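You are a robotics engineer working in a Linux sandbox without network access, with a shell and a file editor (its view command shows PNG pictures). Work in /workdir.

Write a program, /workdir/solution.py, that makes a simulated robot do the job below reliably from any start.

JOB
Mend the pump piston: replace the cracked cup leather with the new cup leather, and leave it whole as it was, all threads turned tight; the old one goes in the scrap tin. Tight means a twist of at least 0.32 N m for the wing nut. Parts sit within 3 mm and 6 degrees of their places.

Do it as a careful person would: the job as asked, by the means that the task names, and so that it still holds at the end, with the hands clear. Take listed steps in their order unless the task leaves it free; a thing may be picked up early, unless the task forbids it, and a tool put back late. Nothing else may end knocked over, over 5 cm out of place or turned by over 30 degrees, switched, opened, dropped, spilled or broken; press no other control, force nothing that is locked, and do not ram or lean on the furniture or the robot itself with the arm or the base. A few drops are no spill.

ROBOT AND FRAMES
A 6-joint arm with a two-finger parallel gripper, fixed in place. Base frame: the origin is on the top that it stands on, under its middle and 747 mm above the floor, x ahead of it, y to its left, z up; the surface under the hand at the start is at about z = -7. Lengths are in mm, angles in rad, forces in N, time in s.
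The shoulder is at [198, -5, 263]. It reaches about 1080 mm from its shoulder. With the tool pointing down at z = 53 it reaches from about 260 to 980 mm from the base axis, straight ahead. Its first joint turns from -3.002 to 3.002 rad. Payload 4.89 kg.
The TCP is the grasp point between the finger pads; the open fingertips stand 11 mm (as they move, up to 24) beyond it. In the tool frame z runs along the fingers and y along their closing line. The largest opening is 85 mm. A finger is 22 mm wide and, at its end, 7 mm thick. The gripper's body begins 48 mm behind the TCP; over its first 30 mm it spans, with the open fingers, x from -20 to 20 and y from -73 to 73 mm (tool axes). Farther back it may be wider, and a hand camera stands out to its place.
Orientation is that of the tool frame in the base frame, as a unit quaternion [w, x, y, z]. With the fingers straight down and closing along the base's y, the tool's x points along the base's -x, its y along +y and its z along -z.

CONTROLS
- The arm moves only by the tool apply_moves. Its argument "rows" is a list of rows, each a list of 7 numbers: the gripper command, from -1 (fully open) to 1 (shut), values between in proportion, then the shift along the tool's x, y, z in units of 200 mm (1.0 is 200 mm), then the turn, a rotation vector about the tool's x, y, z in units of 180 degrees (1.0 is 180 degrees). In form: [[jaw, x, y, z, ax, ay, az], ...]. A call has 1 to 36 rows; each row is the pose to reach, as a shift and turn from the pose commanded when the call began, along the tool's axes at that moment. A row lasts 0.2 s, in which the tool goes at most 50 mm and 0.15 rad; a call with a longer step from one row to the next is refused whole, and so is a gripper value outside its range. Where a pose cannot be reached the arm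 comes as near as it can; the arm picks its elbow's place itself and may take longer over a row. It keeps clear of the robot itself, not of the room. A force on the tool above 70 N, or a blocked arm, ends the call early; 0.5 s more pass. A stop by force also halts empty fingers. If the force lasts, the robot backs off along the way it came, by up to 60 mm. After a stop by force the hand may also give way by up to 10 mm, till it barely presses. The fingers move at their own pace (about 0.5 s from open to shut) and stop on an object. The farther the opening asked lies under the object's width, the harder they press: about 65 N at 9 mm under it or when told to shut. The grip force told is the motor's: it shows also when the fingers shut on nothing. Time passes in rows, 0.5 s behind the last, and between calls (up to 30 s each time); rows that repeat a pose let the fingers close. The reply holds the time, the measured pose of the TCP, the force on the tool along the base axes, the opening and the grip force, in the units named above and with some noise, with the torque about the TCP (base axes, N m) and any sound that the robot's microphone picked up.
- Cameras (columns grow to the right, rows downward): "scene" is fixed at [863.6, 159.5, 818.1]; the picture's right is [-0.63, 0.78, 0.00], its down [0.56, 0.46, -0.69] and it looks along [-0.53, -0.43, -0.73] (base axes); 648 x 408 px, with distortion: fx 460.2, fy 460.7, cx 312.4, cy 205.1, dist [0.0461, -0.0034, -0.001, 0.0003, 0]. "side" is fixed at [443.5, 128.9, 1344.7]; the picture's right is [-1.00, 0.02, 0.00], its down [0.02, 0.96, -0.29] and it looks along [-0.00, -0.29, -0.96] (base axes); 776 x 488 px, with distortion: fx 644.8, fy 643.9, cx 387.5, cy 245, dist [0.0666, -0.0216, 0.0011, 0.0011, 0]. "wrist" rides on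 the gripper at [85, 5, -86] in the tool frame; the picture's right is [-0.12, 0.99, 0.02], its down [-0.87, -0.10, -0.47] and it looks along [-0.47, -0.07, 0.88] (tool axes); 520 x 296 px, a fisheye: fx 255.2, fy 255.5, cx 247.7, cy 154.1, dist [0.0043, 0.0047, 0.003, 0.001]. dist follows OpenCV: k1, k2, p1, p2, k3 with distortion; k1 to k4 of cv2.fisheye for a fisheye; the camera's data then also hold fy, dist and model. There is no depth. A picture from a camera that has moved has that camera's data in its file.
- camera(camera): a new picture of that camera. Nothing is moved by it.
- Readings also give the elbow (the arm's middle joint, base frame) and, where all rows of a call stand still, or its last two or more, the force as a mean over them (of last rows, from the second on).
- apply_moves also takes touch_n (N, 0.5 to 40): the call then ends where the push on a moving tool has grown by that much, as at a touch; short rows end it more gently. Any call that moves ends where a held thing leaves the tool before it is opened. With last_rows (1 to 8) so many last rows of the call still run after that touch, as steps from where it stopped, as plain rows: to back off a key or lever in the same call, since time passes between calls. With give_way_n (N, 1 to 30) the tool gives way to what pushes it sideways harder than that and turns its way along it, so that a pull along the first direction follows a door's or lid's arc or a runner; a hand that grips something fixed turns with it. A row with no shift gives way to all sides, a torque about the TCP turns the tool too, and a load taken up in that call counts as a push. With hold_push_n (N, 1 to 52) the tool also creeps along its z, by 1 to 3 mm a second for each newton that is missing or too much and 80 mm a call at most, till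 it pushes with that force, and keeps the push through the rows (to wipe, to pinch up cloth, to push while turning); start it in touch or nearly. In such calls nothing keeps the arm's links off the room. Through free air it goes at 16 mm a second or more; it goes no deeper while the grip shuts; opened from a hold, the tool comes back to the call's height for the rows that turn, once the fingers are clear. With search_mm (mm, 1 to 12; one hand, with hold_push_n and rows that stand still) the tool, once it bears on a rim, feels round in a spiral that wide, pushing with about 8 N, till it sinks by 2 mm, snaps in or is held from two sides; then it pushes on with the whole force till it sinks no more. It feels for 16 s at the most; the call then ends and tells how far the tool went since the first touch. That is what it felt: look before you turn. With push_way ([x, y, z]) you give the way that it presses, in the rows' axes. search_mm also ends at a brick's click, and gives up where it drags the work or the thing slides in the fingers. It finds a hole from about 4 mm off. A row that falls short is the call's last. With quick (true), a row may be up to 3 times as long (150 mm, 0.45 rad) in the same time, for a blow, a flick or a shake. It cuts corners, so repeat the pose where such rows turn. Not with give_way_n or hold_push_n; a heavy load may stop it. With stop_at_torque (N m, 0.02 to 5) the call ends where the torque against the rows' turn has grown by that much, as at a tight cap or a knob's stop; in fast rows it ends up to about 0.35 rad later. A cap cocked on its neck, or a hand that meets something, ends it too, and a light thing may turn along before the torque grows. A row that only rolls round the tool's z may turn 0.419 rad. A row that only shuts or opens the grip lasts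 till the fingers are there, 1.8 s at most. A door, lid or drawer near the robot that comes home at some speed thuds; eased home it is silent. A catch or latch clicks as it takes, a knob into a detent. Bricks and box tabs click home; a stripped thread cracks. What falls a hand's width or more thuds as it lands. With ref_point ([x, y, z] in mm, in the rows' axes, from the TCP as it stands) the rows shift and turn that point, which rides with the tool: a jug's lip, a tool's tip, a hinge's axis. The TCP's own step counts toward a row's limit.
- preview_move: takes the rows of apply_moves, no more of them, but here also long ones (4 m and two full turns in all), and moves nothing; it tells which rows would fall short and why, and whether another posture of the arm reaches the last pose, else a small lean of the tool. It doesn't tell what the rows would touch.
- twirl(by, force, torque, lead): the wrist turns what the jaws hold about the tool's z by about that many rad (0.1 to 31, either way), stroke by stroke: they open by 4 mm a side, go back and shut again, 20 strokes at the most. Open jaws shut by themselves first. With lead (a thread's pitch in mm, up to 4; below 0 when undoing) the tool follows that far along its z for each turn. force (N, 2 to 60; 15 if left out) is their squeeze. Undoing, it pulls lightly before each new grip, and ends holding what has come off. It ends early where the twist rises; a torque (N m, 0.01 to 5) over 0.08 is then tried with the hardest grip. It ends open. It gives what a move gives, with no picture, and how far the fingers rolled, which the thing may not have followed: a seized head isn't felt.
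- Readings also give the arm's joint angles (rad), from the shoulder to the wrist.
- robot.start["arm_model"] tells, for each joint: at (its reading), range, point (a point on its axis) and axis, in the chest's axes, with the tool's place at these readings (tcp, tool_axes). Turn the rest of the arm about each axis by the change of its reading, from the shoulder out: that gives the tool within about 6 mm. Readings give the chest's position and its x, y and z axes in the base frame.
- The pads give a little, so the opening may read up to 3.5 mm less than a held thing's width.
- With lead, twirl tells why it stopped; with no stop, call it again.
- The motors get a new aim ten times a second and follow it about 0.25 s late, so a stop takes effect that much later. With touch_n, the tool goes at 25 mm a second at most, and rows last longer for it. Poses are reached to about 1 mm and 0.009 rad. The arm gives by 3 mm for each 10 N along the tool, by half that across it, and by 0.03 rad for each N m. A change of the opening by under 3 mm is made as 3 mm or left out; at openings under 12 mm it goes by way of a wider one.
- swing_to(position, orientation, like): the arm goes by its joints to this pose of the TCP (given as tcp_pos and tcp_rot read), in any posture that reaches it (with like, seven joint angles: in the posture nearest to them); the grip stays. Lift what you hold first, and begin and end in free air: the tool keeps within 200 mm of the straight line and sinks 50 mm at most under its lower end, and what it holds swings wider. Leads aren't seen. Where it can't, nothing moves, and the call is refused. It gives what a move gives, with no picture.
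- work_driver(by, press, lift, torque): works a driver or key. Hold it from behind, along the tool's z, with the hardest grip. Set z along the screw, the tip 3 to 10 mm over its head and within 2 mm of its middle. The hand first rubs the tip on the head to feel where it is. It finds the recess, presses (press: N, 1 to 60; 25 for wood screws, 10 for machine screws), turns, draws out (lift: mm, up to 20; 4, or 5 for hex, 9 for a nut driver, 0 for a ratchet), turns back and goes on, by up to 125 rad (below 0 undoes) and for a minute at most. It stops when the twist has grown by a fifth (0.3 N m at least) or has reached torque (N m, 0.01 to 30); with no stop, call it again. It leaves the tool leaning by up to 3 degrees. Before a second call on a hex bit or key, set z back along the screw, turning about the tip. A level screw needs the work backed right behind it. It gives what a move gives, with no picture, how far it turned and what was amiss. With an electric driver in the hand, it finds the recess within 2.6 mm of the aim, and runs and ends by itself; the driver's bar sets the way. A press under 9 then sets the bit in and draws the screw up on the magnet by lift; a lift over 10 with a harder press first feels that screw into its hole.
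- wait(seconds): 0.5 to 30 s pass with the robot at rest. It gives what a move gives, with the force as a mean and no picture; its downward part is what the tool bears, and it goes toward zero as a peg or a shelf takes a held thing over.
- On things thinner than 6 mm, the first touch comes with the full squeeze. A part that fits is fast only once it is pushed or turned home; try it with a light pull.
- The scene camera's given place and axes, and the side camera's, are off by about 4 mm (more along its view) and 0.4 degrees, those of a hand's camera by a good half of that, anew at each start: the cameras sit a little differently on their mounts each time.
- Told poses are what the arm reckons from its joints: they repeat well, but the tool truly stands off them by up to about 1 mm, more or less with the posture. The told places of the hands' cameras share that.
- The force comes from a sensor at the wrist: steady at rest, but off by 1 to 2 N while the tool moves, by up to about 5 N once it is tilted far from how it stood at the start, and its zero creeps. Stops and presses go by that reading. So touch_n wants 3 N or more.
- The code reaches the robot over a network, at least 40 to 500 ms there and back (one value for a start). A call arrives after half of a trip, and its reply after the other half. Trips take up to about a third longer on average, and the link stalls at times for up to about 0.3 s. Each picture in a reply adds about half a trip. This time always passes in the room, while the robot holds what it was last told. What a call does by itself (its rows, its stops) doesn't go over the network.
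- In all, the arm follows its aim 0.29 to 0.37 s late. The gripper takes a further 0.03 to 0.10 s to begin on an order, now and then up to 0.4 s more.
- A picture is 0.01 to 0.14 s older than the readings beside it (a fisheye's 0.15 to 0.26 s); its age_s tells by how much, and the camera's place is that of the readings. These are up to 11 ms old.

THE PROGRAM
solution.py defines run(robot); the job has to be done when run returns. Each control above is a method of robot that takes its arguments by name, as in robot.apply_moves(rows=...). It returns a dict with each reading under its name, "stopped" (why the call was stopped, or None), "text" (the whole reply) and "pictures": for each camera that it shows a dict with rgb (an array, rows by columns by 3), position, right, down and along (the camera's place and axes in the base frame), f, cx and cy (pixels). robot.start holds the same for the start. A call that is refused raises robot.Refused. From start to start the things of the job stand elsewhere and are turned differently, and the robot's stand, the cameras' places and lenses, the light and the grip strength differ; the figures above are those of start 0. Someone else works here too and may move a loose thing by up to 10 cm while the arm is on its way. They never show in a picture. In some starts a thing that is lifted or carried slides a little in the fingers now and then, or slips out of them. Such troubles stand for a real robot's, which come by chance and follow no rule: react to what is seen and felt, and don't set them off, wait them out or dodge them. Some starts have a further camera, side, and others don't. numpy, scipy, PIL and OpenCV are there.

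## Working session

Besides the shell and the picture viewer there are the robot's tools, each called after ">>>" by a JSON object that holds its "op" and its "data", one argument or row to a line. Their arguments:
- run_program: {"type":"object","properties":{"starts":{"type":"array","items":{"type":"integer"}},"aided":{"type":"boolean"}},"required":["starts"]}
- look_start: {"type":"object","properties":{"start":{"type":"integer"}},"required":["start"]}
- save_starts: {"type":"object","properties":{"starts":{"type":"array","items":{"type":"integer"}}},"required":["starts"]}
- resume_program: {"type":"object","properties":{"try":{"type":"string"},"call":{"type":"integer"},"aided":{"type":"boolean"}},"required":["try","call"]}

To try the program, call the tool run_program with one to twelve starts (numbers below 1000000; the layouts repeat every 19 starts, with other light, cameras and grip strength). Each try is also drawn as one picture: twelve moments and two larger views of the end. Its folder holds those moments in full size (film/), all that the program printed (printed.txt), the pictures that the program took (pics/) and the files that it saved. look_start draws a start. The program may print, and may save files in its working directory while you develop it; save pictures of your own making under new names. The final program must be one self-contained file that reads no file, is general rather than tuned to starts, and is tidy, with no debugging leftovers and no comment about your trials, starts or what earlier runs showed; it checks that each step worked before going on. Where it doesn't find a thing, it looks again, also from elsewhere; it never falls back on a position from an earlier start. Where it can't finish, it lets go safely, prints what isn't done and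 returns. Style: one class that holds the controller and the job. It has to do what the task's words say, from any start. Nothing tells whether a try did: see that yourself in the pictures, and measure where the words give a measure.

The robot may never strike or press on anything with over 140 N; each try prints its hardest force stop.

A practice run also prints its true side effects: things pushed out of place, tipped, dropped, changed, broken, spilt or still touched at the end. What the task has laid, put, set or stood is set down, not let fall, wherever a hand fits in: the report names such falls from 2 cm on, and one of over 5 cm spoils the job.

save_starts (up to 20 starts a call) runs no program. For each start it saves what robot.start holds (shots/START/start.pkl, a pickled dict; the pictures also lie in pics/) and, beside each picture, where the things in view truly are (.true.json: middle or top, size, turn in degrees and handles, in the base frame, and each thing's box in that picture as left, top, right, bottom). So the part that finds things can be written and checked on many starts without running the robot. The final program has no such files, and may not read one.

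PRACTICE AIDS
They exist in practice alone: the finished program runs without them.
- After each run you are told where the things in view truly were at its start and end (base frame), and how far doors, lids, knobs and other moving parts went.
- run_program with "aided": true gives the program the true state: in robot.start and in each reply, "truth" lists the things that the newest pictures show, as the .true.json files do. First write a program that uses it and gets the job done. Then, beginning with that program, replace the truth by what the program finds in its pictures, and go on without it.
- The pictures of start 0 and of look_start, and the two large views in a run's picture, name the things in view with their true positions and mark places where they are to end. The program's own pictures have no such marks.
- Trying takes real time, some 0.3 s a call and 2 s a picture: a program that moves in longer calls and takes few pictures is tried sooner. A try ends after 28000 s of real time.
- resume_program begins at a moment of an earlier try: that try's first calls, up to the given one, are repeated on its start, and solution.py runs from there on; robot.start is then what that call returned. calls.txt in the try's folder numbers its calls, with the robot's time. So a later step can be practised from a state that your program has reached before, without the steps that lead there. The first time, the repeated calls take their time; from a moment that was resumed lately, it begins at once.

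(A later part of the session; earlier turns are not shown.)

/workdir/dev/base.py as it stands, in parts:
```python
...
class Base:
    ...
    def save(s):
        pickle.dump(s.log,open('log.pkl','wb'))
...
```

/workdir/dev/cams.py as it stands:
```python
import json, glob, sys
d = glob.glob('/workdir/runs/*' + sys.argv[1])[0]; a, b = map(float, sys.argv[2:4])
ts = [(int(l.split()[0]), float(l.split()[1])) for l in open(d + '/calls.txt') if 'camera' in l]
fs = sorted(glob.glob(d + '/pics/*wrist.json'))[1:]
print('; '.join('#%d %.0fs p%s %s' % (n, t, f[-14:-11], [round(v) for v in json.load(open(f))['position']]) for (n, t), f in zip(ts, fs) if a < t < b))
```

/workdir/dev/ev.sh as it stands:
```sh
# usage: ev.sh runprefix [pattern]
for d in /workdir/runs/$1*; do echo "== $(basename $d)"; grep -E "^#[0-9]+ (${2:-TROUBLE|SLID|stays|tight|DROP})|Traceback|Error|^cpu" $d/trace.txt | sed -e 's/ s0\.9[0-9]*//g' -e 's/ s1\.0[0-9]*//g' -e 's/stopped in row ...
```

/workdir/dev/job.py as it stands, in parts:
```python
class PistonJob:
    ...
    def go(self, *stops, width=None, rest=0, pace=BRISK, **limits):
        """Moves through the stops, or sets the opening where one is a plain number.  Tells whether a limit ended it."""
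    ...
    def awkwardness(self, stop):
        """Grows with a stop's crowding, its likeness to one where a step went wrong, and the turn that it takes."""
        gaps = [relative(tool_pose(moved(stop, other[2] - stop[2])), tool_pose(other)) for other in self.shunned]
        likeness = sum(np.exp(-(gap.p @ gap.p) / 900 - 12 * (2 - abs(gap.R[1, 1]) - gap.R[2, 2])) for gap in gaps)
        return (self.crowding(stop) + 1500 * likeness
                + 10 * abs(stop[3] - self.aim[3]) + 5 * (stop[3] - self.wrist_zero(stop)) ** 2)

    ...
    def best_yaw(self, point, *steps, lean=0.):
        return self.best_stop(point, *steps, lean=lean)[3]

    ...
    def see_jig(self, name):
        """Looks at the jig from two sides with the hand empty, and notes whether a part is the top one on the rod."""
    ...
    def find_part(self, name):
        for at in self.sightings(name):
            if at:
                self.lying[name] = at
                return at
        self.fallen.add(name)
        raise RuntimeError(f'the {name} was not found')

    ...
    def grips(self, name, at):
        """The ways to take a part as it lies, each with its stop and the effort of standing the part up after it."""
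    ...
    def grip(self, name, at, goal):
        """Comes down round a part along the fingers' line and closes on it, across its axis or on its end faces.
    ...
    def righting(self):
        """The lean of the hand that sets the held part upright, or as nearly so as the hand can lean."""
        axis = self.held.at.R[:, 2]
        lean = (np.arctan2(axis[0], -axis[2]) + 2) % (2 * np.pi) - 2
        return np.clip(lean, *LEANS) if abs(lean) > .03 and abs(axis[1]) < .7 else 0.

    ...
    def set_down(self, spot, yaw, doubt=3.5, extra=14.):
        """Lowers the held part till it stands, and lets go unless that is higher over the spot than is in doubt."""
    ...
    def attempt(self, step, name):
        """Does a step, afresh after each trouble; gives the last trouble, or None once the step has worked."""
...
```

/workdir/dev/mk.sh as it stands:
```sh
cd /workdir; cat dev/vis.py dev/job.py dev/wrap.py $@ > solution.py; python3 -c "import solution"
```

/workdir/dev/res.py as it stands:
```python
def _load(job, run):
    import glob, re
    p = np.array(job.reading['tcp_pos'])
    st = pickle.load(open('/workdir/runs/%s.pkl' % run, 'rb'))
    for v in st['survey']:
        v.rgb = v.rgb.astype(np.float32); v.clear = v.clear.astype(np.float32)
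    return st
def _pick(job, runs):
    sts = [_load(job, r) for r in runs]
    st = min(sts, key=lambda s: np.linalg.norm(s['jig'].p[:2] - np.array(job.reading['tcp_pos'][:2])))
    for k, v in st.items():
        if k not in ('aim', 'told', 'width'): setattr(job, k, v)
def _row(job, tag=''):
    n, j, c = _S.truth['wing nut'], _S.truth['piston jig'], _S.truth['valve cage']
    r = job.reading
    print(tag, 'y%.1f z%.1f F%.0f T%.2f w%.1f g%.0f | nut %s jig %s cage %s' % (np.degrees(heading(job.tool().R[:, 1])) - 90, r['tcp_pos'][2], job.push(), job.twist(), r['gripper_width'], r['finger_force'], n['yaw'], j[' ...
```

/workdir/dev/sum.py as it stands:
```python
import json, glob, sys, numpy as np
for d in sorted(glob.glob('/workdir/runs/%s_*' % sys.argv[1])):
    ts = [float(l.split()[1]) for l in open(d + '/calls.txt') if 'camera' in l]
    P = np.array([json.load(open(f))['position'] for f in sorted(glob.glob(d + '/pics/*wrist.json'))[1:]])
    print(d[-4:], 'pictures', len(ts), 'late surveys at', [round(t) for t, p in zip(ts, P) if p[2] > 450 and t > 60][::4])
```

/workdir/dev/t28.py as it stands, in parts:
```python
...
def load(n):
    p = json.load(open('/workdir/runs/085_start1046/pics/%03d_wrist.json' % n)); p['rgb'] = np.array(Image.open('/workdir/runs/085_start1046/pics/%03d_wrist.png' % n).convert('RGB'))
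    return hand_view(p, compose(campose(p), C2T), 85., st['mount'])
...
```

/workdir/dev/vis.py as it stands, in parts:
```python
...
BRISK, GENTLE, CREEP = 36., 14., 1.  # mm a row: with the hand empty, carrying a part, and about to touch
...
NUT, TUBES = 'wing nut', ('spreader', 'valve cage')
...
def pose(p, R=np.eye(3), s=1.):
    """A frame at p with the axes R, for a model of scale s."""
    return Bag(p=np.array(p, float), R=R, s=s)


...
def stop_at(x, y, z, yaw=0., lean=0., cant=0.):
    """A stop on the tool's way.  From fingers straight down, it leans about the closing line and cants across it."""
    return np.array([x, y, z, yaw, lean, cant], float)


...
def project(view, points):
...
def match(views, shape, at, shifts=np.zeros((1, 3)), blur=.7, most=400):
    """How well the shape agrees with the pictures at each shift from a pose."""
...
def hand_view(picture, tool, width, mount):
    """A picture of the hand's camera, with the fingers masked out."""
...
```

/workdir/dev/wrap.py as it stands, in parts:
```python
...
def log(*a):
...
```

View /workdir/my/m093.png

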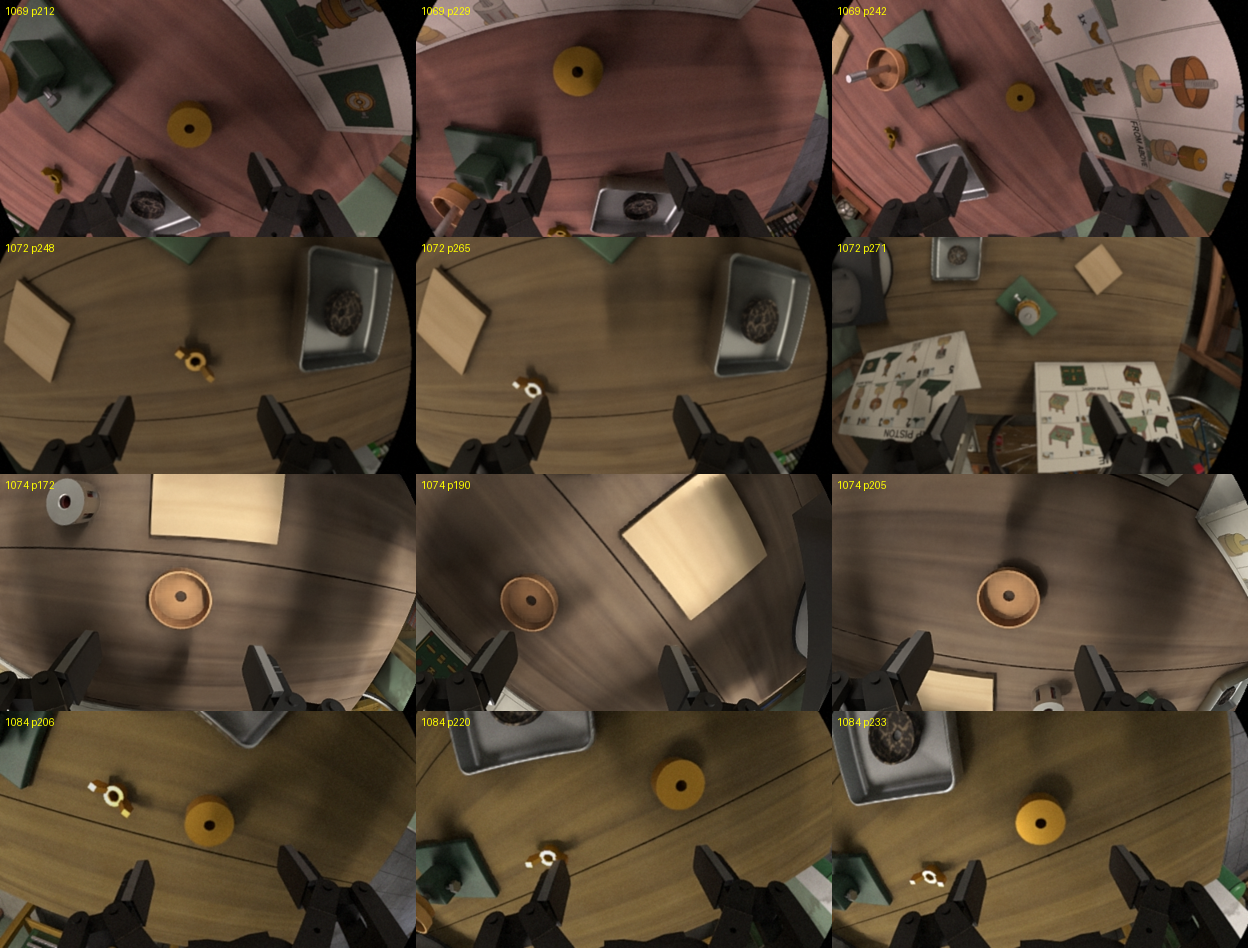

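```bash
cd /workdir && python3 - <<'E'
import glob, re, numpy as np
seen = set()
for f in sorted(glob.glob('/workdir/runs/*/trace.txt')):
    last = {}
    for l in open(f):
        m = re.match(r'#\d+ (grip|see part|held|set down) (new leather|spreader|valve cage|wing nut).*\| \2 \[(-?\d+) (-?\d+)\] z(-?\d+) y-?\d+ t(\d+)', l)
        if m:
            k, n = m.group(1, 2); p = np.array(m.group(3, 4), float)
            if k == 'see part' and n in last and last[n][0] == 'grip' and np.linalg.norm(p - last[n][1]) > 15:
                q = last[n][1]; key = (f.split('start')[1], n)
                if key not in seen: print(f.split('/')[3], n, 'moved', round(np.linalg.norm(p - q)), 'from joint', round(np.hypot(q[0] - 60, q[1])), '->', round(np.hypot(p[0] - 60, p[1])), 'r', round(np.hypot(*p)))
                seen.add(key)
            last[n] = k, p
E
cat dev/x20.py | head -50
```

```text
027_start86 wing nut moved 82 from joint 656 -> 611 r 625
027_start87 new leather moved 66 from joint 324 -> 381 r 440
027_start88 wing nut moved 75 from joint 556 -> 531 r 548
030_start83 spreader moved 64 from joint 471 -> 409 r 469
033_start100 valve cage moved 100 from joint 559 -> 579 r 599
050_start121 spreader moved 35 from joint 515 -> 496 r 554
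050_start121 valve cage moved 38 from joint 597 -> 615 r 673
060_start1020 wing nut moved 64 from joint 457 -> 397 r 455
067_start1020 spreader moved 96 from joint 695 -> 643 r 693
067_start124 valve cage moved 261 from joint 369 -> 603 r 645
067_start127 spreader moved 60 from joint 545 -> 522 r 579
071_start128 new leather moved 302 from joint 645 -> 355 r 412
071_start128 spreader moved 93 from joint 348 -> 429 r 479
071_start128 valve cage moved 2053 from joint 523 -> 1570 r 1533
071_start128 wing nut moved 246 from joint 403 -> 633 r 681
071_start129 new leather moved 383 from joint 662 -> 463 r 498
071_start129 spreader moved 228 from joint 393 -> 537 r 594
071_start129 valve cage moved 297 from joint 557 -> 561 r 593
071_start129 wing nut moved 327 from joint 456 -> 647 r 679
071_start130 new leather moved 17 from joint 315 -> 316 r 375
071_start130 spreader moved 233 from joint 624 -> 426 r 486
071_start130 valve cage moved 175 from joint 567 -> 413 r 473
071_start131 new leather moved 368 from joint 704 -> 355 r 414
071_start131 spreader moved 96 from joint 338 -> 383 r 442
071_start131 valve cage moved 172 from joint 523 -> 353 r 412
071_start131 wing nut moved 154 from joint 437 -> 427 r 480
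072_start142 spreader moved 17 from joint 437 -> 446 r 505
073_start133 wing nut moved 328 from joint 486 -> 411 r 446
074_start138 wing nut moved 301 from joint 419 -> 374 r 427
078_start143 valve cage moved 326 from joint 373 -> 545 r 540
def _dev(job):
    _pick(job, ['080_start1037/state_159'])
    name = 'new leather'
    old = job.awkwardness
    job.find_part(name)
    d = heading(np.array(_S.truth['spares board']['centre']) - _S.truth['cup leather']['centre'])
    job.go(moved(job.aim, turn=min(job.yaws(job.aim, d + np.pi / 2, np.pi) - job.aim[3], key=abs)))
    job.find_part = lambda n: (vars(job).pop('find_part'), job.lying[n])[1]
    job.awkwardness = lambda stop: 1000 * abs(np.cos(stop[3] - d)) + old(stop)
    job.attempt(job.refit, name)
    del job.awkwardness
    job.run(7)
```

```bash
cd /workdir && sed -n 144,148p runs/087_start1046/calls.txt; cat > dev/x23.py <<'E'

def _dev(job):
    _pick(job, ['087_start1046/state_147'])
    for name, xy in (('new leather', (285, 10)), ('spreader', (300, -60)), ('valve cage', (272, -10)), (NUT, (305, -40))):
        at = job.find_part(name)
        way = min((w for w in job.grips(name, at) if abs(w.stop[4] - .5) < .01), key=lambda w: job.awkwardness(w.stop))
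        job.grip(name, way.at, way.stop)
        job.go(job.aim - 45 * stop_at(*job.told.R[:, 2]), pace=GENTLE)
        spot = np.array([*xy, job.jig.p[2]])
        log('DROP', name, job.set_down(spot, job.best_yaw(spot, lean=job.righting()), 7.))
        job.lying[name] = at
        job.see_jig(name)
        print(name, job.attempt(job.refit, name))
E
sh dev/mk.sh dev/res.py dev/x23.py
```

```text
144 351.6 s apply_moves
145 353.3 s apply_moves
146 356.5 s apply_moves
147 356.8 s camera
148 363.0 s apply_moves
```

>>> {"op": "resume_program", "data": {
  "try": "087_start1046",
  "call": 146,
  "aided": true
}}

```text
start 1046: the program ran to its end; ended at 1125 s after 285 calls; force stops 0; side effects: none; picture: runs/094_start1046/film.png
truly, at the start (base frame, mm): piston jig middle [414.0, -192.0, 68.0], turned -69.0 degrees; piston plate middle [414.0, -192.0, 71.0], turned -69.0 degrees; cup leather middle [329.0, 123.0, 8.0], turned 133.0 degrees; brass spreader middle [414.0, -192.0, 93.0], turned -69.0 degrees; valve cage middle [414.0, -192.0, 120.0], turned -69.0 degrees; wing nut middle [414.0, -192.0, 147.0], turned -69.0 degrees; cracked cup leather middle [414.0, -192.0, 84.0], turned -69.0 degrees; scrap tin top [643.0, -302.0, -5.0], turned -70.0 degrees
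truly, at the end (base frame, mm): piston jig middle [413.0, -193.0, 68.0], turned -70.0 degrees; piston plate middle [413.0, -193.0, 71.0], turned -69.0 degrees; cup leather middle [413.0, -193.0, 84.0], turned 166.0 degrees; brass spreader middle [412.0, -193.0, 93.0], turned -95.0 degrees; valve cage middle [413.0, -193.0, 120.0], turned -69.0 degrees; wing nut middle [413.0, -193.0, 156.0], turned 70.0 degrees; cracked cup leather middle [643.0, -300.0, 3.0], turned 56.0 degrees; scrap tin top [644.0, -302.0, -5.0], turned -70.0 degrees; scrap tin middle [644.0, -302.0, 6.0], turned -70.0 degrees; spares board middle [333.0, 87.0, -4.0], turned -41.0 degrees
new leather None
spreader None
valve cage None
wing nut None
```

```bash
cd /workdir && cp dev/final_v6.py solution.py; W=170 sh dev/ev.sh 094 "TROUBLE|DROP|grip|see part"
```

```text
== 094_start1046
#4 see part new leather <[328.6 123.3 0.41] y179.9 t0.6 sc0.84> 0.80 False [0.48 0.26] | new leather [329 123] z1 y133 t0
#14 DROP new leather True | new leather [286 9] z-9 y135 t0
#23 see part new leather <[330.5 121.4 -9.41] y0.1 t4.6 sc0.09> 0.06 False [0.12 0.09] | new leather [286 9] z-9 y135 t0
#36 see part new leather <[286.4 9.87 -8.97] y-0.0 t1.9 sc0.78> 0.73 False [0.47 0.30] | new leather [286 9] z-9 y135 t0
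#36 grip new leather [289.0 9.46 14.6 -3.30 -0.25 0.00] 2.62 0.00 | new leather [286 9] z-9 y135 t0
#38 TROUBLE the fingers met something over the new leather new leather | new leather [286 9] z-9 y135 t0
#51 see part new leather <[286.9 10.5 -8.15] y-45.0 t1.3 sc0.76> 0.71 False [0.50 0.29] | new leather [286 9] z-9 y135 t0
#51 grip new leather [290.8 13.9 16.3 -2.41 -0.50 0.00] 2.75 0.00 | new leather [286 9] z-9 y135 t0
#66 see part new leather <[549.1 -423.2 -9.68] y-0.2 t0.8 sc0.91> 0.87 False [0.46 0.33] | new leather [549 -423] z-9 y165 t0
#66 grip new leather [549.1 -423.2 16.1 -0.05 0.00 0.00] 0.00 0.00 | new leather [549 -423] z-9 y165 t0
#85 see part spreader <[453.1 -22.0 -8.21] y0.5 t0.0 sc0.88> 0.86 False [0.29 0.31] | spreader [453 -22] z-9 y-69 t0
#95 DROP spreader True | spreader [299 -61] z-9 y-68 t0
#103 see part spreader <[443.1 -3.39 -9.21] y0.0 t0.0 sc0.03> -0.01 False [0.05 0.04] | spreader [299 -61] z-9 y-68 t0
#118 see part spreader <[299.5 -60.3 -8.03] y-0.2 t0.0 sc0.89> 0.87 True [0.35 0.36] | spreader [299 -61] z-9 y-68 t0
#118 grip spreader [300.8 -63.1 20.2 -1.13 0.25 0.00] 2.62 0.00 | spreader [299 -61] z-9 y-68 t0
#132 see part spreader <[453.3 -22.3 -8.36] y0.1 t0.1 sc0.89> 0.87 False [0.29 0.31] | spreader [453 -22] z-9 y-68 t0
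#132 grip spreader [453.3 -22.3 29.0 0.70 0.00 0.00] 0.00 0.00 | spreader [453 -22] z-9 y-68 t0
#151 see part valve cage <[554.2 -86.9 -9.25] y-0.0 t0.0 sc0.74> 0.71 True [0.19 0.24] | valve cage [554 -87] z-9 y-38 t0
#162 DROP valve cage True | valve cage [272 -12] z-9 y-98 t0
#171 see part valve cage <[582.8 -86.8 -8.97] y-0.0 t0.0 sc0.03> 0.02 False [0.03 0.02] | valve cage [272 -12] z-9 y-98 t0
#185 see part valve cage <[272.0 -11.2 -8.92] y0.0 t0.0 sc0.64> 0.61 True [0.20 0.21] | valve cage [272 -12] z-9 y-98 t0
#185 grip valve cage [278.0 -8.88 20.2 -2.77 -0.50 0.00] 2.75 0.00 | valve cage [272 -12] z-9 y-98 t0
#199 see part valve cage <[548.8 -81.5 -9.22] y-0.0 t0.2 sc0.76> 0.73 True [0.18 0.25] | valve cage [549 -82] z-9 y-38 t0
#199 grip valve cage [548.8 -81.5 21.2 0.63 0.00 0.00] 0.00 0.15 | valve cage [549 -82] z-9 y-38 t0
#218 see part wing nut <[474.4 -357.1 -8.77] y103.9 t0.0 sc0.64> 0.57 False [0.21 0.18 0.15] | wing nut [474 -357] z-9 y104 t0
#229 DROP wing nut True | wing nut [306 -41] z-9 y134 t0
#237 see part wing nut <[501.9 -364.7 -9.00] y108.5 t0.0 sc0.05> -0.02 False [0.06 0.02 0.03] | wing nut [306 -41] z-9 y134 t0
#251 see part wing nut <[305.7 -40.8 -9.14] y133.7 t0.0 sc0.64> 0.56 False [0.22 0.12 0.09] | wing nut [306 -41] z-9 y134 t0
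#251 grip wing nut [307.9 -38.7 21.8 0.76 0.25 0.00] 2.62 4.94 | wing nut [306 -41] z-9 y134 t0
#266 see part wing nut <[473.7 -357.6 -9.17] y104.0 t0.1 sc0.67> 0.60 False [0.21 0.14 0.12] | wing nut [474 -358] z-9 y104 t0
#266 grip wing nut [473.7 -357.6 21.0 -2.90 0.00 0.00] 0.00 0.00 | wing nut [474 -358] z-9 y104 t0
cpu 52
```

```bash
cd /workdir && cmp solution.py dev/final_v6.py && cat dev/final.py && grep -n "print(\|open(\|truth\|pickle\|import \|^class \|#" solution.py | cut -c1-150; tail -45 solution.py
```

```text
import re, ast
s = open('/workdir/dev/vis.py').read().rstrip('\n') + '\n\n\n' + open('/workdir/dev/job.py').read().strip('\n') + '\n'
s = ''.join(l for l in s.splitlines(True) if not re.match(r'\s+log\(', l) and l.strip() != 'steps = steps[first:]')
s = s.replace('def run(self, first=0):', 'def run(self):')
open('/workdir/solution.py', 'w').write(s)
tree = ast.parse(s)
print('lines', s.count('\n'), 'long', [i + 1 for i, l in enumerate(s.split('\n')) if len(l) > 120])
for f in ast.walk(tree):
    if isinstance(f, ast.FunctionDef):
        st = {n.id for n in ast.walk(f) if isinstance(n, ast.Name) and isinstance(n.ctx, ast.Store)} | {a.arg for a in f.args.args}
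        ld = {n.id for n in ast.walk(f) if isinstance(n, ast.Name) and isinstance(n.ctx, ast.Load)}
        if st - ld - {'_', 'self'}: print('unused in', f.name, st - ld)
        if len(re.findall(r'\b%s\b' % f.name, s)) < 2 and f.name != '__init__': print('unused def', f.name)
print([w for w in ('truth', 'open(', 'pickle', ' log(') if w in s])
6:from functools import lru_cache
7:from types import SimpleNamespace as Bag
9:import cv2
10:import numpy as np
11:from scipy.spatial import ConvexHull
12:from scipy.spatial.transform import Rotation
17:HUB_TOP = 13.8  # over the wing nut's foot
18:TIGHT, TWIST = .42, .65  # N m: the least that is taken for tight (.32 and a margin), and what the nut is given
19:HOLD_DOWN = 55.  # the push on the nut that keeps the loose jig from turning with it
20:GIVE, SWAY = .43, .1  # mm that the arm yields for each newton of a downward push: upward, and away from its base
21:BRISK, GENTLE, CREEP = 36., 14., 1.  # mm a row: with the hand empty, carrying a part, and about to touch
22:FIRST_JOINT, WRIST = np.array([60., 0., 0.]), -242 * UP  # points on joints' axes, in the base's and the tool's frame
23:ROLL_LIMIT = 2.75  # of the wrist's last joint
24:SWING_LIMIT = 1.82  # of the first joint; beyond it the upper arm meets the robot's stand
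25:FOLD_LIMIT = 288.  # how near the wrist can come to the first joint's axis
26:LEANS = -.5, 1.3  # how far the hand can lean near the bench, camera down and camera up
27:LEAFLET_SLOPE = .4  # how far the standing leaflets lean back for each mm of height
28:# Sizes at scale 1.  seat: height of the part's foot over the bench when it is on the rod; tips: height of the
29:# fingertips over its foot in the grip; waist: height of the middle of its widest stretch; squeeze: how far the
30:# opening asked lies under its width; either_way: whether it may end upside down.
39:JOINTS = {'spreader': 105., 'old leather': 89.}  # the old leather's rim and foot, where it may cling to its neighbours
40:# Points on the outside of the fingers, the gripper's body, its camera and the wrist, in the tool's frame.
46:# ---------------------------------------------------------------- poses
140:# ---------------------------------------------------------------- models
235:# ---------------------------------------------------------------- pictures
407:# ---------------------------------------------------------------- the bench from above
539:class PistonJob:
545:        self.told = self.tool()  # the pose that the robot counts its rows from
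548:        self.mount = np.zeros(6)  # how far the hand's camera sits off its given place and axes
551:        self.survey = []  # pictures of the whole bench, from over the jig
552:        self.stack = ['old leather', 'spreader', 'valve cage', NUT]  # what is on the rod, from the plate up
553:        self.lying = {}  # where the loose parts were last seen
554:        self.fallen = set()  # the parts that may lie on another face
555:        self.blocked = []  # places of the bench that proved unfit to put a part on
556:        self.shunned = []  # stops at which a step went wrong
558:    # ------------------------------------------------------------ moving
705:    # ------------------------------------------------------------ looking
976:    # ------------------------------------------------------------ holding
1143:    # ------------------------------------------------------------ the rod
1200:    # ------------------------------------------------------------ the wing nut
1361:    # ------------------------------------------------------------ the job
1450:                print(f'Stopped: {trouble}. Not done: ' + '; '.join(step[0] for step in steps) + '.')
                self.fallen.add(self.held.name)
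                self.lying[self.held.name] = pose([*self.aim[:2], self.jig.p[2]])
            self.held = None
            self.go(min(85., max(self.width, self.reading['gripper_width'] + 8)))
        self.rise(ROD_TOP + 55)
        if np.linalg.norm(self.tool().p - self.told.p) > 2:
            self.told = self.tool()

    def attempt(self, step, name):
        """Does a step, afresh after each trouble; gives the last trouble, or None once the step has worked."""
        trouble = None
        for _ in range(8):
            try:
                if trouble:
                    self.let_go()
                    if name:
                        self.see_jig(name)
                step(name)
                return None
            except (RuntimeError, self.robot.Refused) as error:
                trouble = str(error) or 'a call was refused'
                self.shunned.append(self.aim)
        return trouble

    def run(self):
        steps = [('find the things', self.take_stock, None), ('loosen the wing nut', self.loosen, NUT)]
        steps += [(f'take the {name} off', self.take_off, name) for name in (NUT, 'valve cage', 'spreader')]
        steps += [('put the old leather in the scrap tin', self.take_off, 'old leather')]
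        steps += [(f'put the {name} on', self.refit, name) for name in ('new leather', 'spreader', 'valve cage', NUT)]
        steps += [('tighten the wing nut', self.tighten, NUT)]
        while steps:
            trouble = self.attempt(*steps[0][1:])
            if trouble:
                print(f'Stopped: {trouble}. Not done: ' + '; '.join(step[0] for step in steps) + '.')
                break
            steps.pop(0)
        self.attempt(self.stand_clear, None)

    def stand_clear(self, _):
        self.let_go()
        self.rise(320.)


def run(robot):
    PistonJob(robot).run()
```

>>> {"op": "run_program", "data": {
  "starts": [1076,1077,1078,1079,1080,1081,1082,1083,1085,1086]
}}

```text
start 1076: the program ran to its end; ended at 873 s after 412 calls; force stops 0; side effects: none; picture: runs/095_start1076/film.png
truly, at the start (base frame, mm): piston jig middle [253.0, -448.0, 78.0], turned -59.0 degrees; piston plate middle [253.0, -448.0, 82.0], turned -59.0 degrees; cup leather middle [319.0, -198.0, 16.0], turned 150.0 degrees; brass spreader middle [253.0, -448.0, 104.0], turned -59.0 degrees; valve cage middle [253.0, -448.0, 131.0], turned -59.0 degrees; wing nut middle [253.0, -448.0, 159.0], turned -59.0 degrees; cracked cup leather middle [253.0, -448.0, 95.0], turned -59.0 degrees; scrap tin top [262.0, -684.0, 4.0], turned -85.0 degrees; scrap tin middle [262.0, -684.0, 15.0], turned -85.0 degrees
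truly, at the end (base frame, mm): piston jig middle [254.0, -446.0, 78.0], turned -60.0 degrees; piston plate middle [253.0, -446.0, 82.0], turned -60.0 degrees; cup leather middle [254.0, -446.0, 95.0], turned 150.0 degrees; brass spreader middle [254.0, -446.0, 103.0], turned -36.0 degrees; valve cage middle [253.0, -446.0, 131.0], turned -32.0 degrees; wing nut middle [254.0, -446.0, 159.0], turned 145.0 degrees; cracked cup leather middle [265.0, -685.0, 12.0], turned -103.0 degrees; scrap tin top [262.0, -684.0, 4.0], turned -85.0 degrees; scrap tin middle [262.0, -684.0, 15.0], turned -85.0 degrees; spares board middle [300.0, -212.0, 4.0], turned -103.0 degrees; pump piston leaflet middle [504.0, -718.0, 129.0], turned -84.0 degrees

start 1077: the program ran to its end; ended at 715 s after 339 calls; force stops 0; side effects: none; picture: runs/095_start1077/film.png
truly, at the start (base frame, mm): piston jig middle [501.0, -296.0, 76.0], turned -134.0 degrees; piston plate middle [501.0, -296.0, 80.0], turned -134.0 degrees; cup leather middle [679.0, -173.0, 15.0], turned 43.0 degrees; brass spreader middle [501.0, -296.0, 101.0], turned -134.0 degrees; valve cage middle [501.0, -296.0, 129.0], turned -134.0 degrees; wing nut middle [501.0, -296.0, 156.0], turned -134.0 degrees; cracked cup leather middle [501.0, -296.0, 93.0], turned -134.0 degrees; scrap tin top [317.0, -227.0, 3.0], turned -141.0 degrees; spares board middle [688.0, -193.0, 3.0], turned 157.0 degrees
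truly, at the end (base frame, mm): piston jig middle [501.0, -298.0, 76.0], turned -135.0 degrees; piston plate middle [500.0, -298.0, 80.0], turned -135.0 degrees; cup leather middle [500.0, -297.0, 92.0], turned 10.0 degrees; brass spreader middle [500.0, -297.0, 101.0], turned -166.0 degrees; valve cage middle [500.0, -297.0, 128.0], turned -167.0 degrees; wing nut middle [501.0, -298.0, 156.0], turned -178.0 degrees; cracked cup leather middle [316.0, -227.0, 11.0], turned -75.0 degrees; scrap tin top [317.0, -227.0, 3.0], turned -141.0 degrees; scrap tin middle [317.0, -227.0, 15.0], turned -141.0 degrees; spares board middle [688.0, -193.0, 3.0], turned 157.0 degrees; pump piston leaflet middle [304.0, -592.0, 132.0], turned -172.0 degrees

start 1078: the program ran to its end; ended at 763 s after 363 calls; force stops 0; side effects: none; picture: runs/095_start1078/film.png
truly, at the start (base frame, mm): piston jig middle [431.0, -372.0, 77.0], turned 113.0 degrees; piston plate middle [431.0, -372.0, 80.0], turned 113.0 degrees; cup leather middle [609.0, -338.0, 15.0], turned 92.0 degrees; brass spreader middle [431.0, -372.0, 102.0], turned 113.0 degrees; valve cage middle [431.0, -372.0, 129.0], turned 113.0 degrees; wing nut middle [431.0, -372.0, 156.0], turned 113.0 degrees; cracked cup leather middle [431.0, -372.0, 93.0], turned 113.0 degrees; scrap tin top [169.0, -334.0, 3.0], turned 151.0 degrees; pump piston leaflet middle [232.0, -580.0, 126.0], turned 180.0 degrees; scrap tin middle [169.0, -334.0, 15.0], turned 151.0 degrees
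truly, at the end (base frame, mm): piston jig middle [435.0, -366.0, 77.0], turned 113.0 degrees; cup leather middle [434.0, -366.0, 93.0], turned 62.0 degrees; brass spreader middle [434.0, -365.0, 101.0], turned 112.0 degrees; valve cage middle [434.0, -365.0, 129.0], turned 112.0 degrees; wing nut middle [435.0, -366.0, 156.0], turned 35.0 degrees; cracked cup leather middle [166.0, -333.0, 11.0], turned 111.0 degrees; scrap tin top [169.0, -335.0, 3.0], turned 151.0 degrees; spares board middle [590.0, -383.0, 3.0], turned -166.0 degrees; pump piston leaflet middle [232.0, -580.0, 126.0], turned 180.0 degrees; scrap tin middle [169.0, -335.0, 15.0], turned 151.0 degrees

start 1079: the program ran to its end; ended at 780 s after 344 calls; force stops 0; side effects: none; picture: runs/095_start1079/film.png
truly, at the start (base frame, mm): piston jig middle [447.0, -413.0, 75.0], turned 155.0 degrees; piston plate middle [447.0, -413.0, 78.0], turned 155.0 degrees; cup leather middle [673.0, -249.0, 13.0], turned 28.0 degrees; brass spreader middle [447.0, -413.0, 100.0], turned 155.0 degrees; valve cage middle [447.0, -413.0, 127.0], turned 155.0 degrees; wing nut middle [447.0, -413.0, 155.0], turned 155.0 degrees; cracked cup leather middle [447.0, -413.0, 91.0], turned 155.0 degrees; scrap tin top [187.0, -276.0, 0.0], turned 172.0 degrees; spares board middle [684.0, -279.0, 1.0], turned -158.0 degrees; scrap tin middle [187.0, -276.0, 11.0], turned 172.0 degrees
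truly, at the end (base frame, mm): piston jig middle [448.0, -413.0, 75.0], turned 154.0 degrees; piston plate middle [449.0, -414.0, 78.0], turned 167.0 degrees; cup leather middle [448.0, -414.0, 91.0], turned -3.0 degrees; brass spreader middle [448.0, -414.0, 99.0], turned 154.0 degrees; valve cage middle [448.0, -414.0, 127.0], turned -165.0 degrees; wing nut middle [448.0, -413.0, 154.0], turned 115.0 degrees; cracked cup leather middle [187.0, -279.0, 8.0], turned 174.0 degrees; scrap tin top [187.0, -276.0, 0.0], turned 172.0 degrees; frog game leaflet middle [690.0, -637.0, 127.0], turned 180.0 degrees; spares board middle [684.0, -279.0, 1.0], turned -158.0 degrees; scrap tin middle [187.0, -276.0, 11.0], turned 172.0 degrees

start 1080: the program ran to its end; ended at 866 s after 363 calls; force stops 0; side effects: none; picture: runs/095_start1080/film.png
truly, at the start (base frame, mm): piston jig middle [485.0, -176.0, 71.0], turned 179.0 degrees; piston plate middle [485.0, -176.0, 74.0], turned 179.0 degrees; cup leather middle [780.0, -326.0, 8.0], turned 16.0 degrees; brass spreader middle [485.0, -176.0, 96.0], turned 179.0 degrees; valve cage middle [485.0, -176.0, 123.0], turned 179.0 degrees; wing nut middle [485.0, -176.0, 151.0], turned 179.0 degrees; cracked cup leather middle [485.0, -176.0, 87.0], turned 179.0 degrees; scrap tin top [254.0, -306.0, -3.0], turned -175.0 degrees
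truly, at the end (base frame, mm): piston jig middle [484.0, -175.0, 71.0], turned 179.0 degrees; cup leather middle [484.0, -174.0, 87.0], turned 14.0 degrees; brass spreader middle [483.0, -174.0, 96.0], turned -179.0 degrees; valve cage middle [484.0, -174.0, 123.0], turned 178.0 degrees; wing nut middle [484.0, -175.0, 151.0], turned 65.0 degrees; cracked cup leather middle [253.0, -309.0, 5.0], turned -172.0 degrees; scrap tin top [254.0, -306.0, -3.0], turned -175.0 degrees; scrap tin middle [254.0, -306.0, 8.0], turned -175.0 degrees; spares board middle [733.0, -266.0, -3.0], turned 172.0 degrees

start 1081: the program ran to its end; ended at 819 s after 366 calls; force stops 0; side effects: none; picture: runs/095_start1081/film.png
truly, at the start (base frame, mm): piston jig middle [533.0, -278.0, 73.0], turned -150.0 degrees; piston plate middle [533.0, -278.0, 76.0], turned -150.0 degrees; cup leather middle [725.0, -230.0, 12.0], turned -89.0 degrees; brass spreader middle [533.0, -278.0, 98.0], turned -150.0 degrees; valve cage middle [533.0, -278.0, 125.0], turned -150.0 degrees; wing nut middle [533.0, -278.0, 152.0], turned -150.0 degrees; cracked cup leather middle [533.0, -278.0, 89.0], turned -150.0 degrees; scrap tin top [320.0, -301.0, -1.0], turned -176.0 degrees; spares board middle [700.0, -167.0, 0.0], turned 158.0 degrees
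truly, at the end (base frame, mm): piston jig middle [532.0, -277.0, 73.0], turned -151.0 degrees; piston plate middle [532.0, -278.0, 76.0], turned -143.0 degrees; cup leather middle [532.0, -277.0, 89.0], turned -90.0 degrees; brass spreader middle [532.0, -276.0, 97.0], turned 179.0 degrees; valve cage middle [532.0, -276.0, 125.0], turned -150.0 degrees; wing nut middle [532.0, -277.0, 152.0], turned 165.0 degrees; cracked cup leather middle [321.0, -301.0, 7.0], turned -127.0 degrees; scrap tin top [320.0, -301.0, -1.0], turned -176.0 degrees; spares board middle [700.0, -167.0, 0.0], turned 159.0 degrees; scrap tin middle [320.0, -301.0, 10.0], turned -176.0 degrees

start 1082: the program ran to its end; ended at 771 s after 364 calls; force stops 0; side effects: none; picture: runs/095_start1082/film.png
truly, at the start (base frame, mm): piston jig middle [196.0, 512.0, 73.0], turned -52.0 degrees; piston plate middle [196.0, 512.0, 76.0], turned -52.0 degrees; cup leather middle [216.0, 665.0, 15.0], turned 179.0 degrees; brass spreader middle [196.0, 512.0, 97.0], turned -52.0 degrees; valve cage middle [196.0, 512.0, 123.0], turned -52.0 degrees; wing nut middle [196.0, 512.0, 150.0], turned -52.0 degrees; cracked cup leather middle [196.0, 512.0, 88.0], turned -52.0 degrees; scrap tin top [261.0, 270.0, 2.0], turned -84.0 degrees; scrap tin middle [261.0, 270.0, 13.0], turned -84.0 degrees; spares board middle [185.0, 681.0, 3.0], turned -93.0 degrees
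truly, at the end (base frame, mm): piston jig middle [197.0, 511.0, 73.0], turned -53.0 degrees; piston plate middle [197.0, 511.0, 76.0], turned -49.0 degrees; cup leather middle [197.0, 511.0, 88.0], turned 147.0 degrees; brass spreader middle [197.0, 511.0, 97.0], turned -54.0 degrees; valve cage middle [197.0, 511.0, 123.0], turned -24.0 degrees; wing nut middle [197.0, 511.0, 149.0], turned 72.0 degrees; cracked cup leather middle [259.0, 269.0, 10.0], turned -45.0 degrees; scrap tin top [261.0, 270.0, 2.0], turned -84.0 degrees; spares board middle [185.0, 681.0, 3.0], turned -93.0 degrees; scrap tin middle [261.0, 270.0, 13.0], turned -84.0 degrees

start 1083: the program ran to its end; ended at 924 s after 395 calls; force stops 0; side effects: none; picture: runs/095_start1083/film.png
truly, at the start (base frame, mm): piston jig middle [516.0, -309.0, 70.0], turned 141.0 degrees; piston plate middle [516.0, -309.0, 74.0], turned 141.0 degrees; cup leather middle [686.0, -250.0, 10.0], turned 169.0 degrees; brass spreader middle [516.0, -309.0, 95.0], turned 141.0 degrees; valve cage middle [516.0, -309.0, 122.0], turned 141.0 degrees; wing nut middle [516.0, -309.0, 149.0], turned 141.0 degrees; cracked cup leather middle [516.0, -309.0, 86.0], turned 141.0 degrees; scrap tin top [289.0, -255.0, -3.0], turned 163.0 degrees; spares board middle [729.0, -259.0, -2.0], turned -150.0 degrees; scrap tin middle [289.0, -255.0, 8.0], turned 163.0 degrees; pump piston leaflet middle [324.0, -544.0, 137.0], turned -175.0 degrees; frog game leaflet middle [803.0, -514.0, 137.0], turned -174.0 degrees
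truly, at the end (base frame, mm): piston jig middle [516.0, -308.0, 70.0], turned 140.0 degrees; piston plate middle [516.0, -307.0, 74.0], turned 141.0 degrees; cup leather middle [516.0, -307.0, 86.0], turned 141.0 degrees; brass spreader middle [517.0, -308.0, 95.0], turned 140.0 degrees; valve cage middle [517.0, -307.0, 122.0], turned 171.0 degrees; wing nut middle [516.0, -308.0, 149.0], turned 110.0 degrees; cracked cup leather middle [289.0, -256.0, 5.0], turned 137.0 degrees; scrap tin top [289.0, -256.0, -3.0], turned 163.0 degrees; pump piston leaflet middle [324.0, -544.0, 137.0], turned -175.0 degrees; spares board middle [729.0, -259.0, -2.0], turned -150.0 degrees; scrap tin middle [289.0, -256.0, 8.0], turned 163.0 degrees; frog game leaflet middle [803.0, -514.0, 137.0], turned -174.0 degrees

start 1085: the program ran to its end; ended at 756 s after 356 calls; force stops 0; side effects: none; picture: runs/095_start1085/film.png
truly, at the start (base frame, mm): piston jig middle [519.0, -301.0, 75.0], turned -137.0 degrees; piston plate middle [519.0, -301.0, 78.0], turned -137.0 degrees; cup leather middle [667.0, -183.0, 15.0], turned -128.0 degrees; brass spreader middle [519.0, -301.0, 100.0], turned -137.0 degrees; valve cage middle [519.0, -301.0, 127.0], turned -137.0 degrees; wing nut middle [519.0, -301.0, 155.0], turned -137.0 degrees; cracked cup leather middle [519.0, -301.0, 91.0], turned -137.0 degrees; scrap tin top [253.0, -238.0, 2.0], turned -163.0 degrees; pump piston leaflet middle [251.0, -568.0, 136.0], turned -176.0 degrees; frog game leaflet middle [796.0, -551.0, 136.0], turned -177.0 degrees; scrap tin middle [253.0, -238.0, 13.0], turned -163.0 degrees
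truly, at the end (base frame, mm): piston jig middle [519.0, -301.0, 75.0], turned -138.0 degrees; piston plate middle [519.0, -301.0, 78.0], turned -138.0 degrees; cup leather middle [519.0, -301.0, 91.0], turned -163.0 degrees; brass spreader middle [519.0, -301.0, 100.0], turned -139.0 degrees; valve cage middle [519.0, -301.0, 127.0], turned -134.0 degrees; wing nut middle [519.0, -301.0, 154.0], turned 139.0 degrees; cracked cup leather middle [255.0, -242.0, 10.0], turned -104.0 degrees; scrap tin top [253.0, -238.0, 2.0], turned -163.0 degrees; spares board middle [725.0, -172.0, 2.0], turned 175.0 degrees; scrap tin middle [253.0, -238.0, 13.0], turned -163.0 degrees; frog game leaflet middle [796.0, -551.0, 136.0], turned -177.0 degrees; pump piston leaflet middle [251.0, -568.0, 136.0], turned -176.0 degrees

start 1086: the program ran to its end; ended at 768 s after 358 calls; force stops 0; side effects: none; picture: runs/095_start1086/film.png
truly, at the start (base frame, mm): piston jig middle [230.0, -489.0, 77.0], turned -165.0 degrees; piston plate middle [230.0, -489.0, 81.0], turned -165.0 degrees; cup leather middle [267.0, -243.0, 17.0], turned -55.0 degrees; brass spreader middle [230.0, -489.0, 102.0], turned -165.0 degrees; valve cage middle [230.0, -489.0, 130.0], turned -165.0 degrees; wing nut middle [230.0, -489.0, 157.0], turned -165.0 degrees; cracked cup leather middle [230.0, -489.0, 93.0], turned -165.0 degrees; scrap tin top [223.0, -736.0, 3.0], turned -118.0 degrees; frog game leaflet middle [584.0, -210.0, 130.0], turned -90.0 degrees; spares board middle [253.0, -277.0, 4.0], turned -67.0 degrees
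truly, at the end (base frame, mm): piston jig middle [228.0, -488.0, 77.0], turned -165.0 degrees; piston plate middle [228.0, -488.0, 81.0], turned -165.0 degrees; cup leather middle [227.0, -488.0, 93.0], turned -55.0 degrees; brass spreader middle [228.0, -488.0, 102.0], turned -166.0 degrees; valve cage middle [227.0, -488.0, 130.0], turned -130.0 degrees; wing nut middle [228.0, -488.0, 157.0], turned 137.0 degrees; cracked cup leather middle [226.0, -738.0, 11.0], turned -51.0 degrees; scrap tin top [223.0, -736.0, 3.0], turned -118.0 degrees; spares board middle [253.0, -277.0, 4.0], turned -67.0 degrees; scrap tin middle [223.0, -736.0, 15.0], turned -118.0 degrees; pump piston leaflet middle [539.0, -717.0, 130.0], turned -103.0 degrees
```

```bash
cd /workdir && cat runs/095_*/printed.txt; python3 dev/sum.py 095; for s in 1079 1081; do python3 dev/cams.py 095_start$s 215 370; done; grep -h "stays old" runs/0[5-8]*/trace.txt | awk '{if ($4<=10) n++; t++} END {print n+0, "of", t, "logged lifts took the plate along"}'; python3 - <<'E'
import glob
from PIL import Image
im = Image.open(sorted(glob.glob('/workdir/runs/092_start1065/film/*'))[0]); print(im.size)
im = Image.open('/workdir/shots/1/pics/000_scene.png').convert('RGB'); print(im.size)
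im.crop((370, 100, 648, 400)).resize((973, 1050), Image.LANCZOS).save('/workdir/my/leaflet_again.png')
E
```

```text
1076 pictures 64 late surveys at []
1077 pictures 56 late surveys at []
1078 pictures 56 late surveys at []
1079 pictures 56 late surveys at []
1080 pictures 57 late surveys at []
1081 pictures 56 late surveys at []
1082 pictures 60 late surveys at []
1083 pictures 66 late surveys at [438]
1085 pictures 57 late surveys at []
1086 pictures 58 late surveys at []
#90 216s p118 [539, -180, 156]; #96 229s p125 [445, -330, 290]; #98 232s p127 [451, -498, 290]; #105 249s p135 [363, -416, 260]; #108 257s p139 [267, -267, 162]; #114 270s p145 [363, -416, 291]; #116 273s p148 [531, -411, 290]; #123 290s p156 [487, -340, 246]; #127 302s p160 [199, -193, 383]; #129 308s p163 [200, -197, 158]; #135 320s p169 [200, -195, 383]; #137 326s p172 [685, -168, 175]; #139 328s p174 [603, -300, 175]; #145 348s p181 [364, -422, 276]; #152 364s p188 [364, -421, 291]; #154 367s p191 [531, -406, 291]
#96 232s p123 [454, -58, 158]; #102 245s p131 [554, -203, 292]; #104 248s p133 [512, -353, 291]; #111 264s p141 [458, -297, 261]; #114 273s p145 [542, -77, 164]; #120 286s p151 [457, -296, 291]; #122 289s p154 [609, -259, 291]; #129 305s p162 [555, -202, 246]; #132 314s p165 [311, -223, 385]; #134 320s p167 [312, -224, 162]; #140 333s p174 [313, -225, 386]; #142 339s p176 [719, -153, 177]; #144 342s p179 [680, -291, 176]; #150 360s p186 [461, -306, 278]
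0 of 37 logged lifts took the plate along
(640, 400)
(648, 408)
```

View /workdir/my/leaflet_again.png

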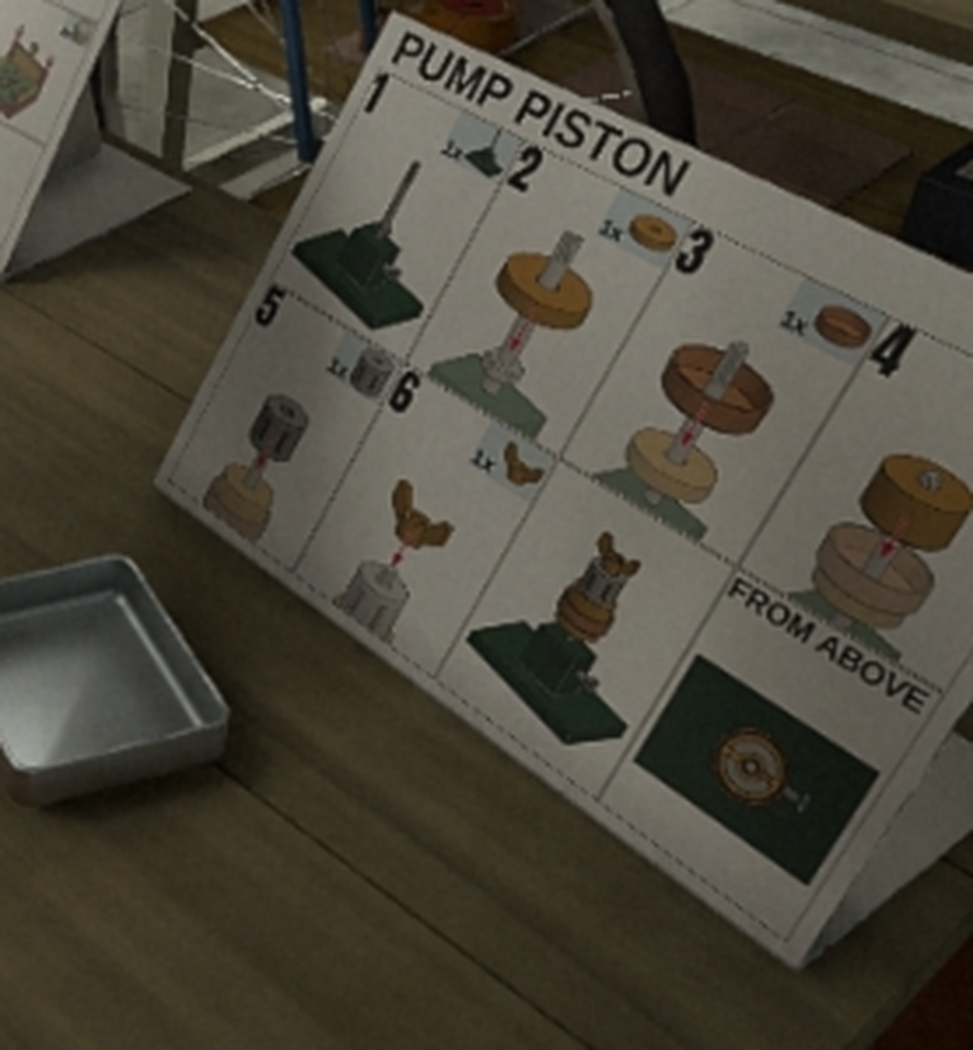

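```bash
cd /workdir && cat > dev/t33.py <<'E'
import sys, pickle, glob
import numpy as np
from PIL import Image, ImageDraw
def log(*a): pass
exec(open('/workdir/dev/vis.py').read() + open('/workdir/dev/job.py').read())
def mkview(e):
    w, x, y, z = e['rot']
    return hand_view(e['pic'], pose(e['tcp'], Rotation.from_quat([x, y, z, w]).as_matrix()), e['width'], e['mount'])
if __name__ == '__main__':
    ims = []; strips = []
    for run in ('087_start1046', '072_start135', '072_start140'):
        L = pickle.load(open('/workdir/runs/%s/log.pkl' % run, 'rb')); row = []
        for e in L:
            t = e['truth'].get('valve cage')
            if not t or np.linalg.norm(np.array(t['centre'][:2]) - e['tcp'][:2]) > 12 or e['tcp'][2] - t['centre'][2] > 100: continue
            if 'wing nut' in e['stack'] or (e['held'] and e['held'].name != 'valve cage'): continue
            v = mkview(e); c = project(v, np.array(t['centre'], float))
            im = Image.fromarray(e['pic']['rgb']).crop((int(c[0]) - 60, int(c[1]) - 60, int(c[0]) + 60, int(c[1]) + 60)).resize((200, 200), Image.LANCZOS)
            ImageDraw.Draw(im).text((3, 3), '%d %s y%d' % (e['n'], e['by'][-3][:9], t['yaw']), fill=(255, 255, 0)); row.append(np.array(im))
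        ims.append(np.hstack((row + [row[0] * 0] * 6)[:6]))
    Image.fromarray(np.vstack(ims)).save('/workdir/my/cage.png')
    print(t)
E
python3 dev/t33.py
```

```text
{'name': 'valve cage', 'centre': [459.0, -270.0, 119.0], 'size': [35.0, 35.0, 28.0], 'yaw': -176.0, 'tilt': 0, 'foot_top_z': [105.0, 133.0]}
```

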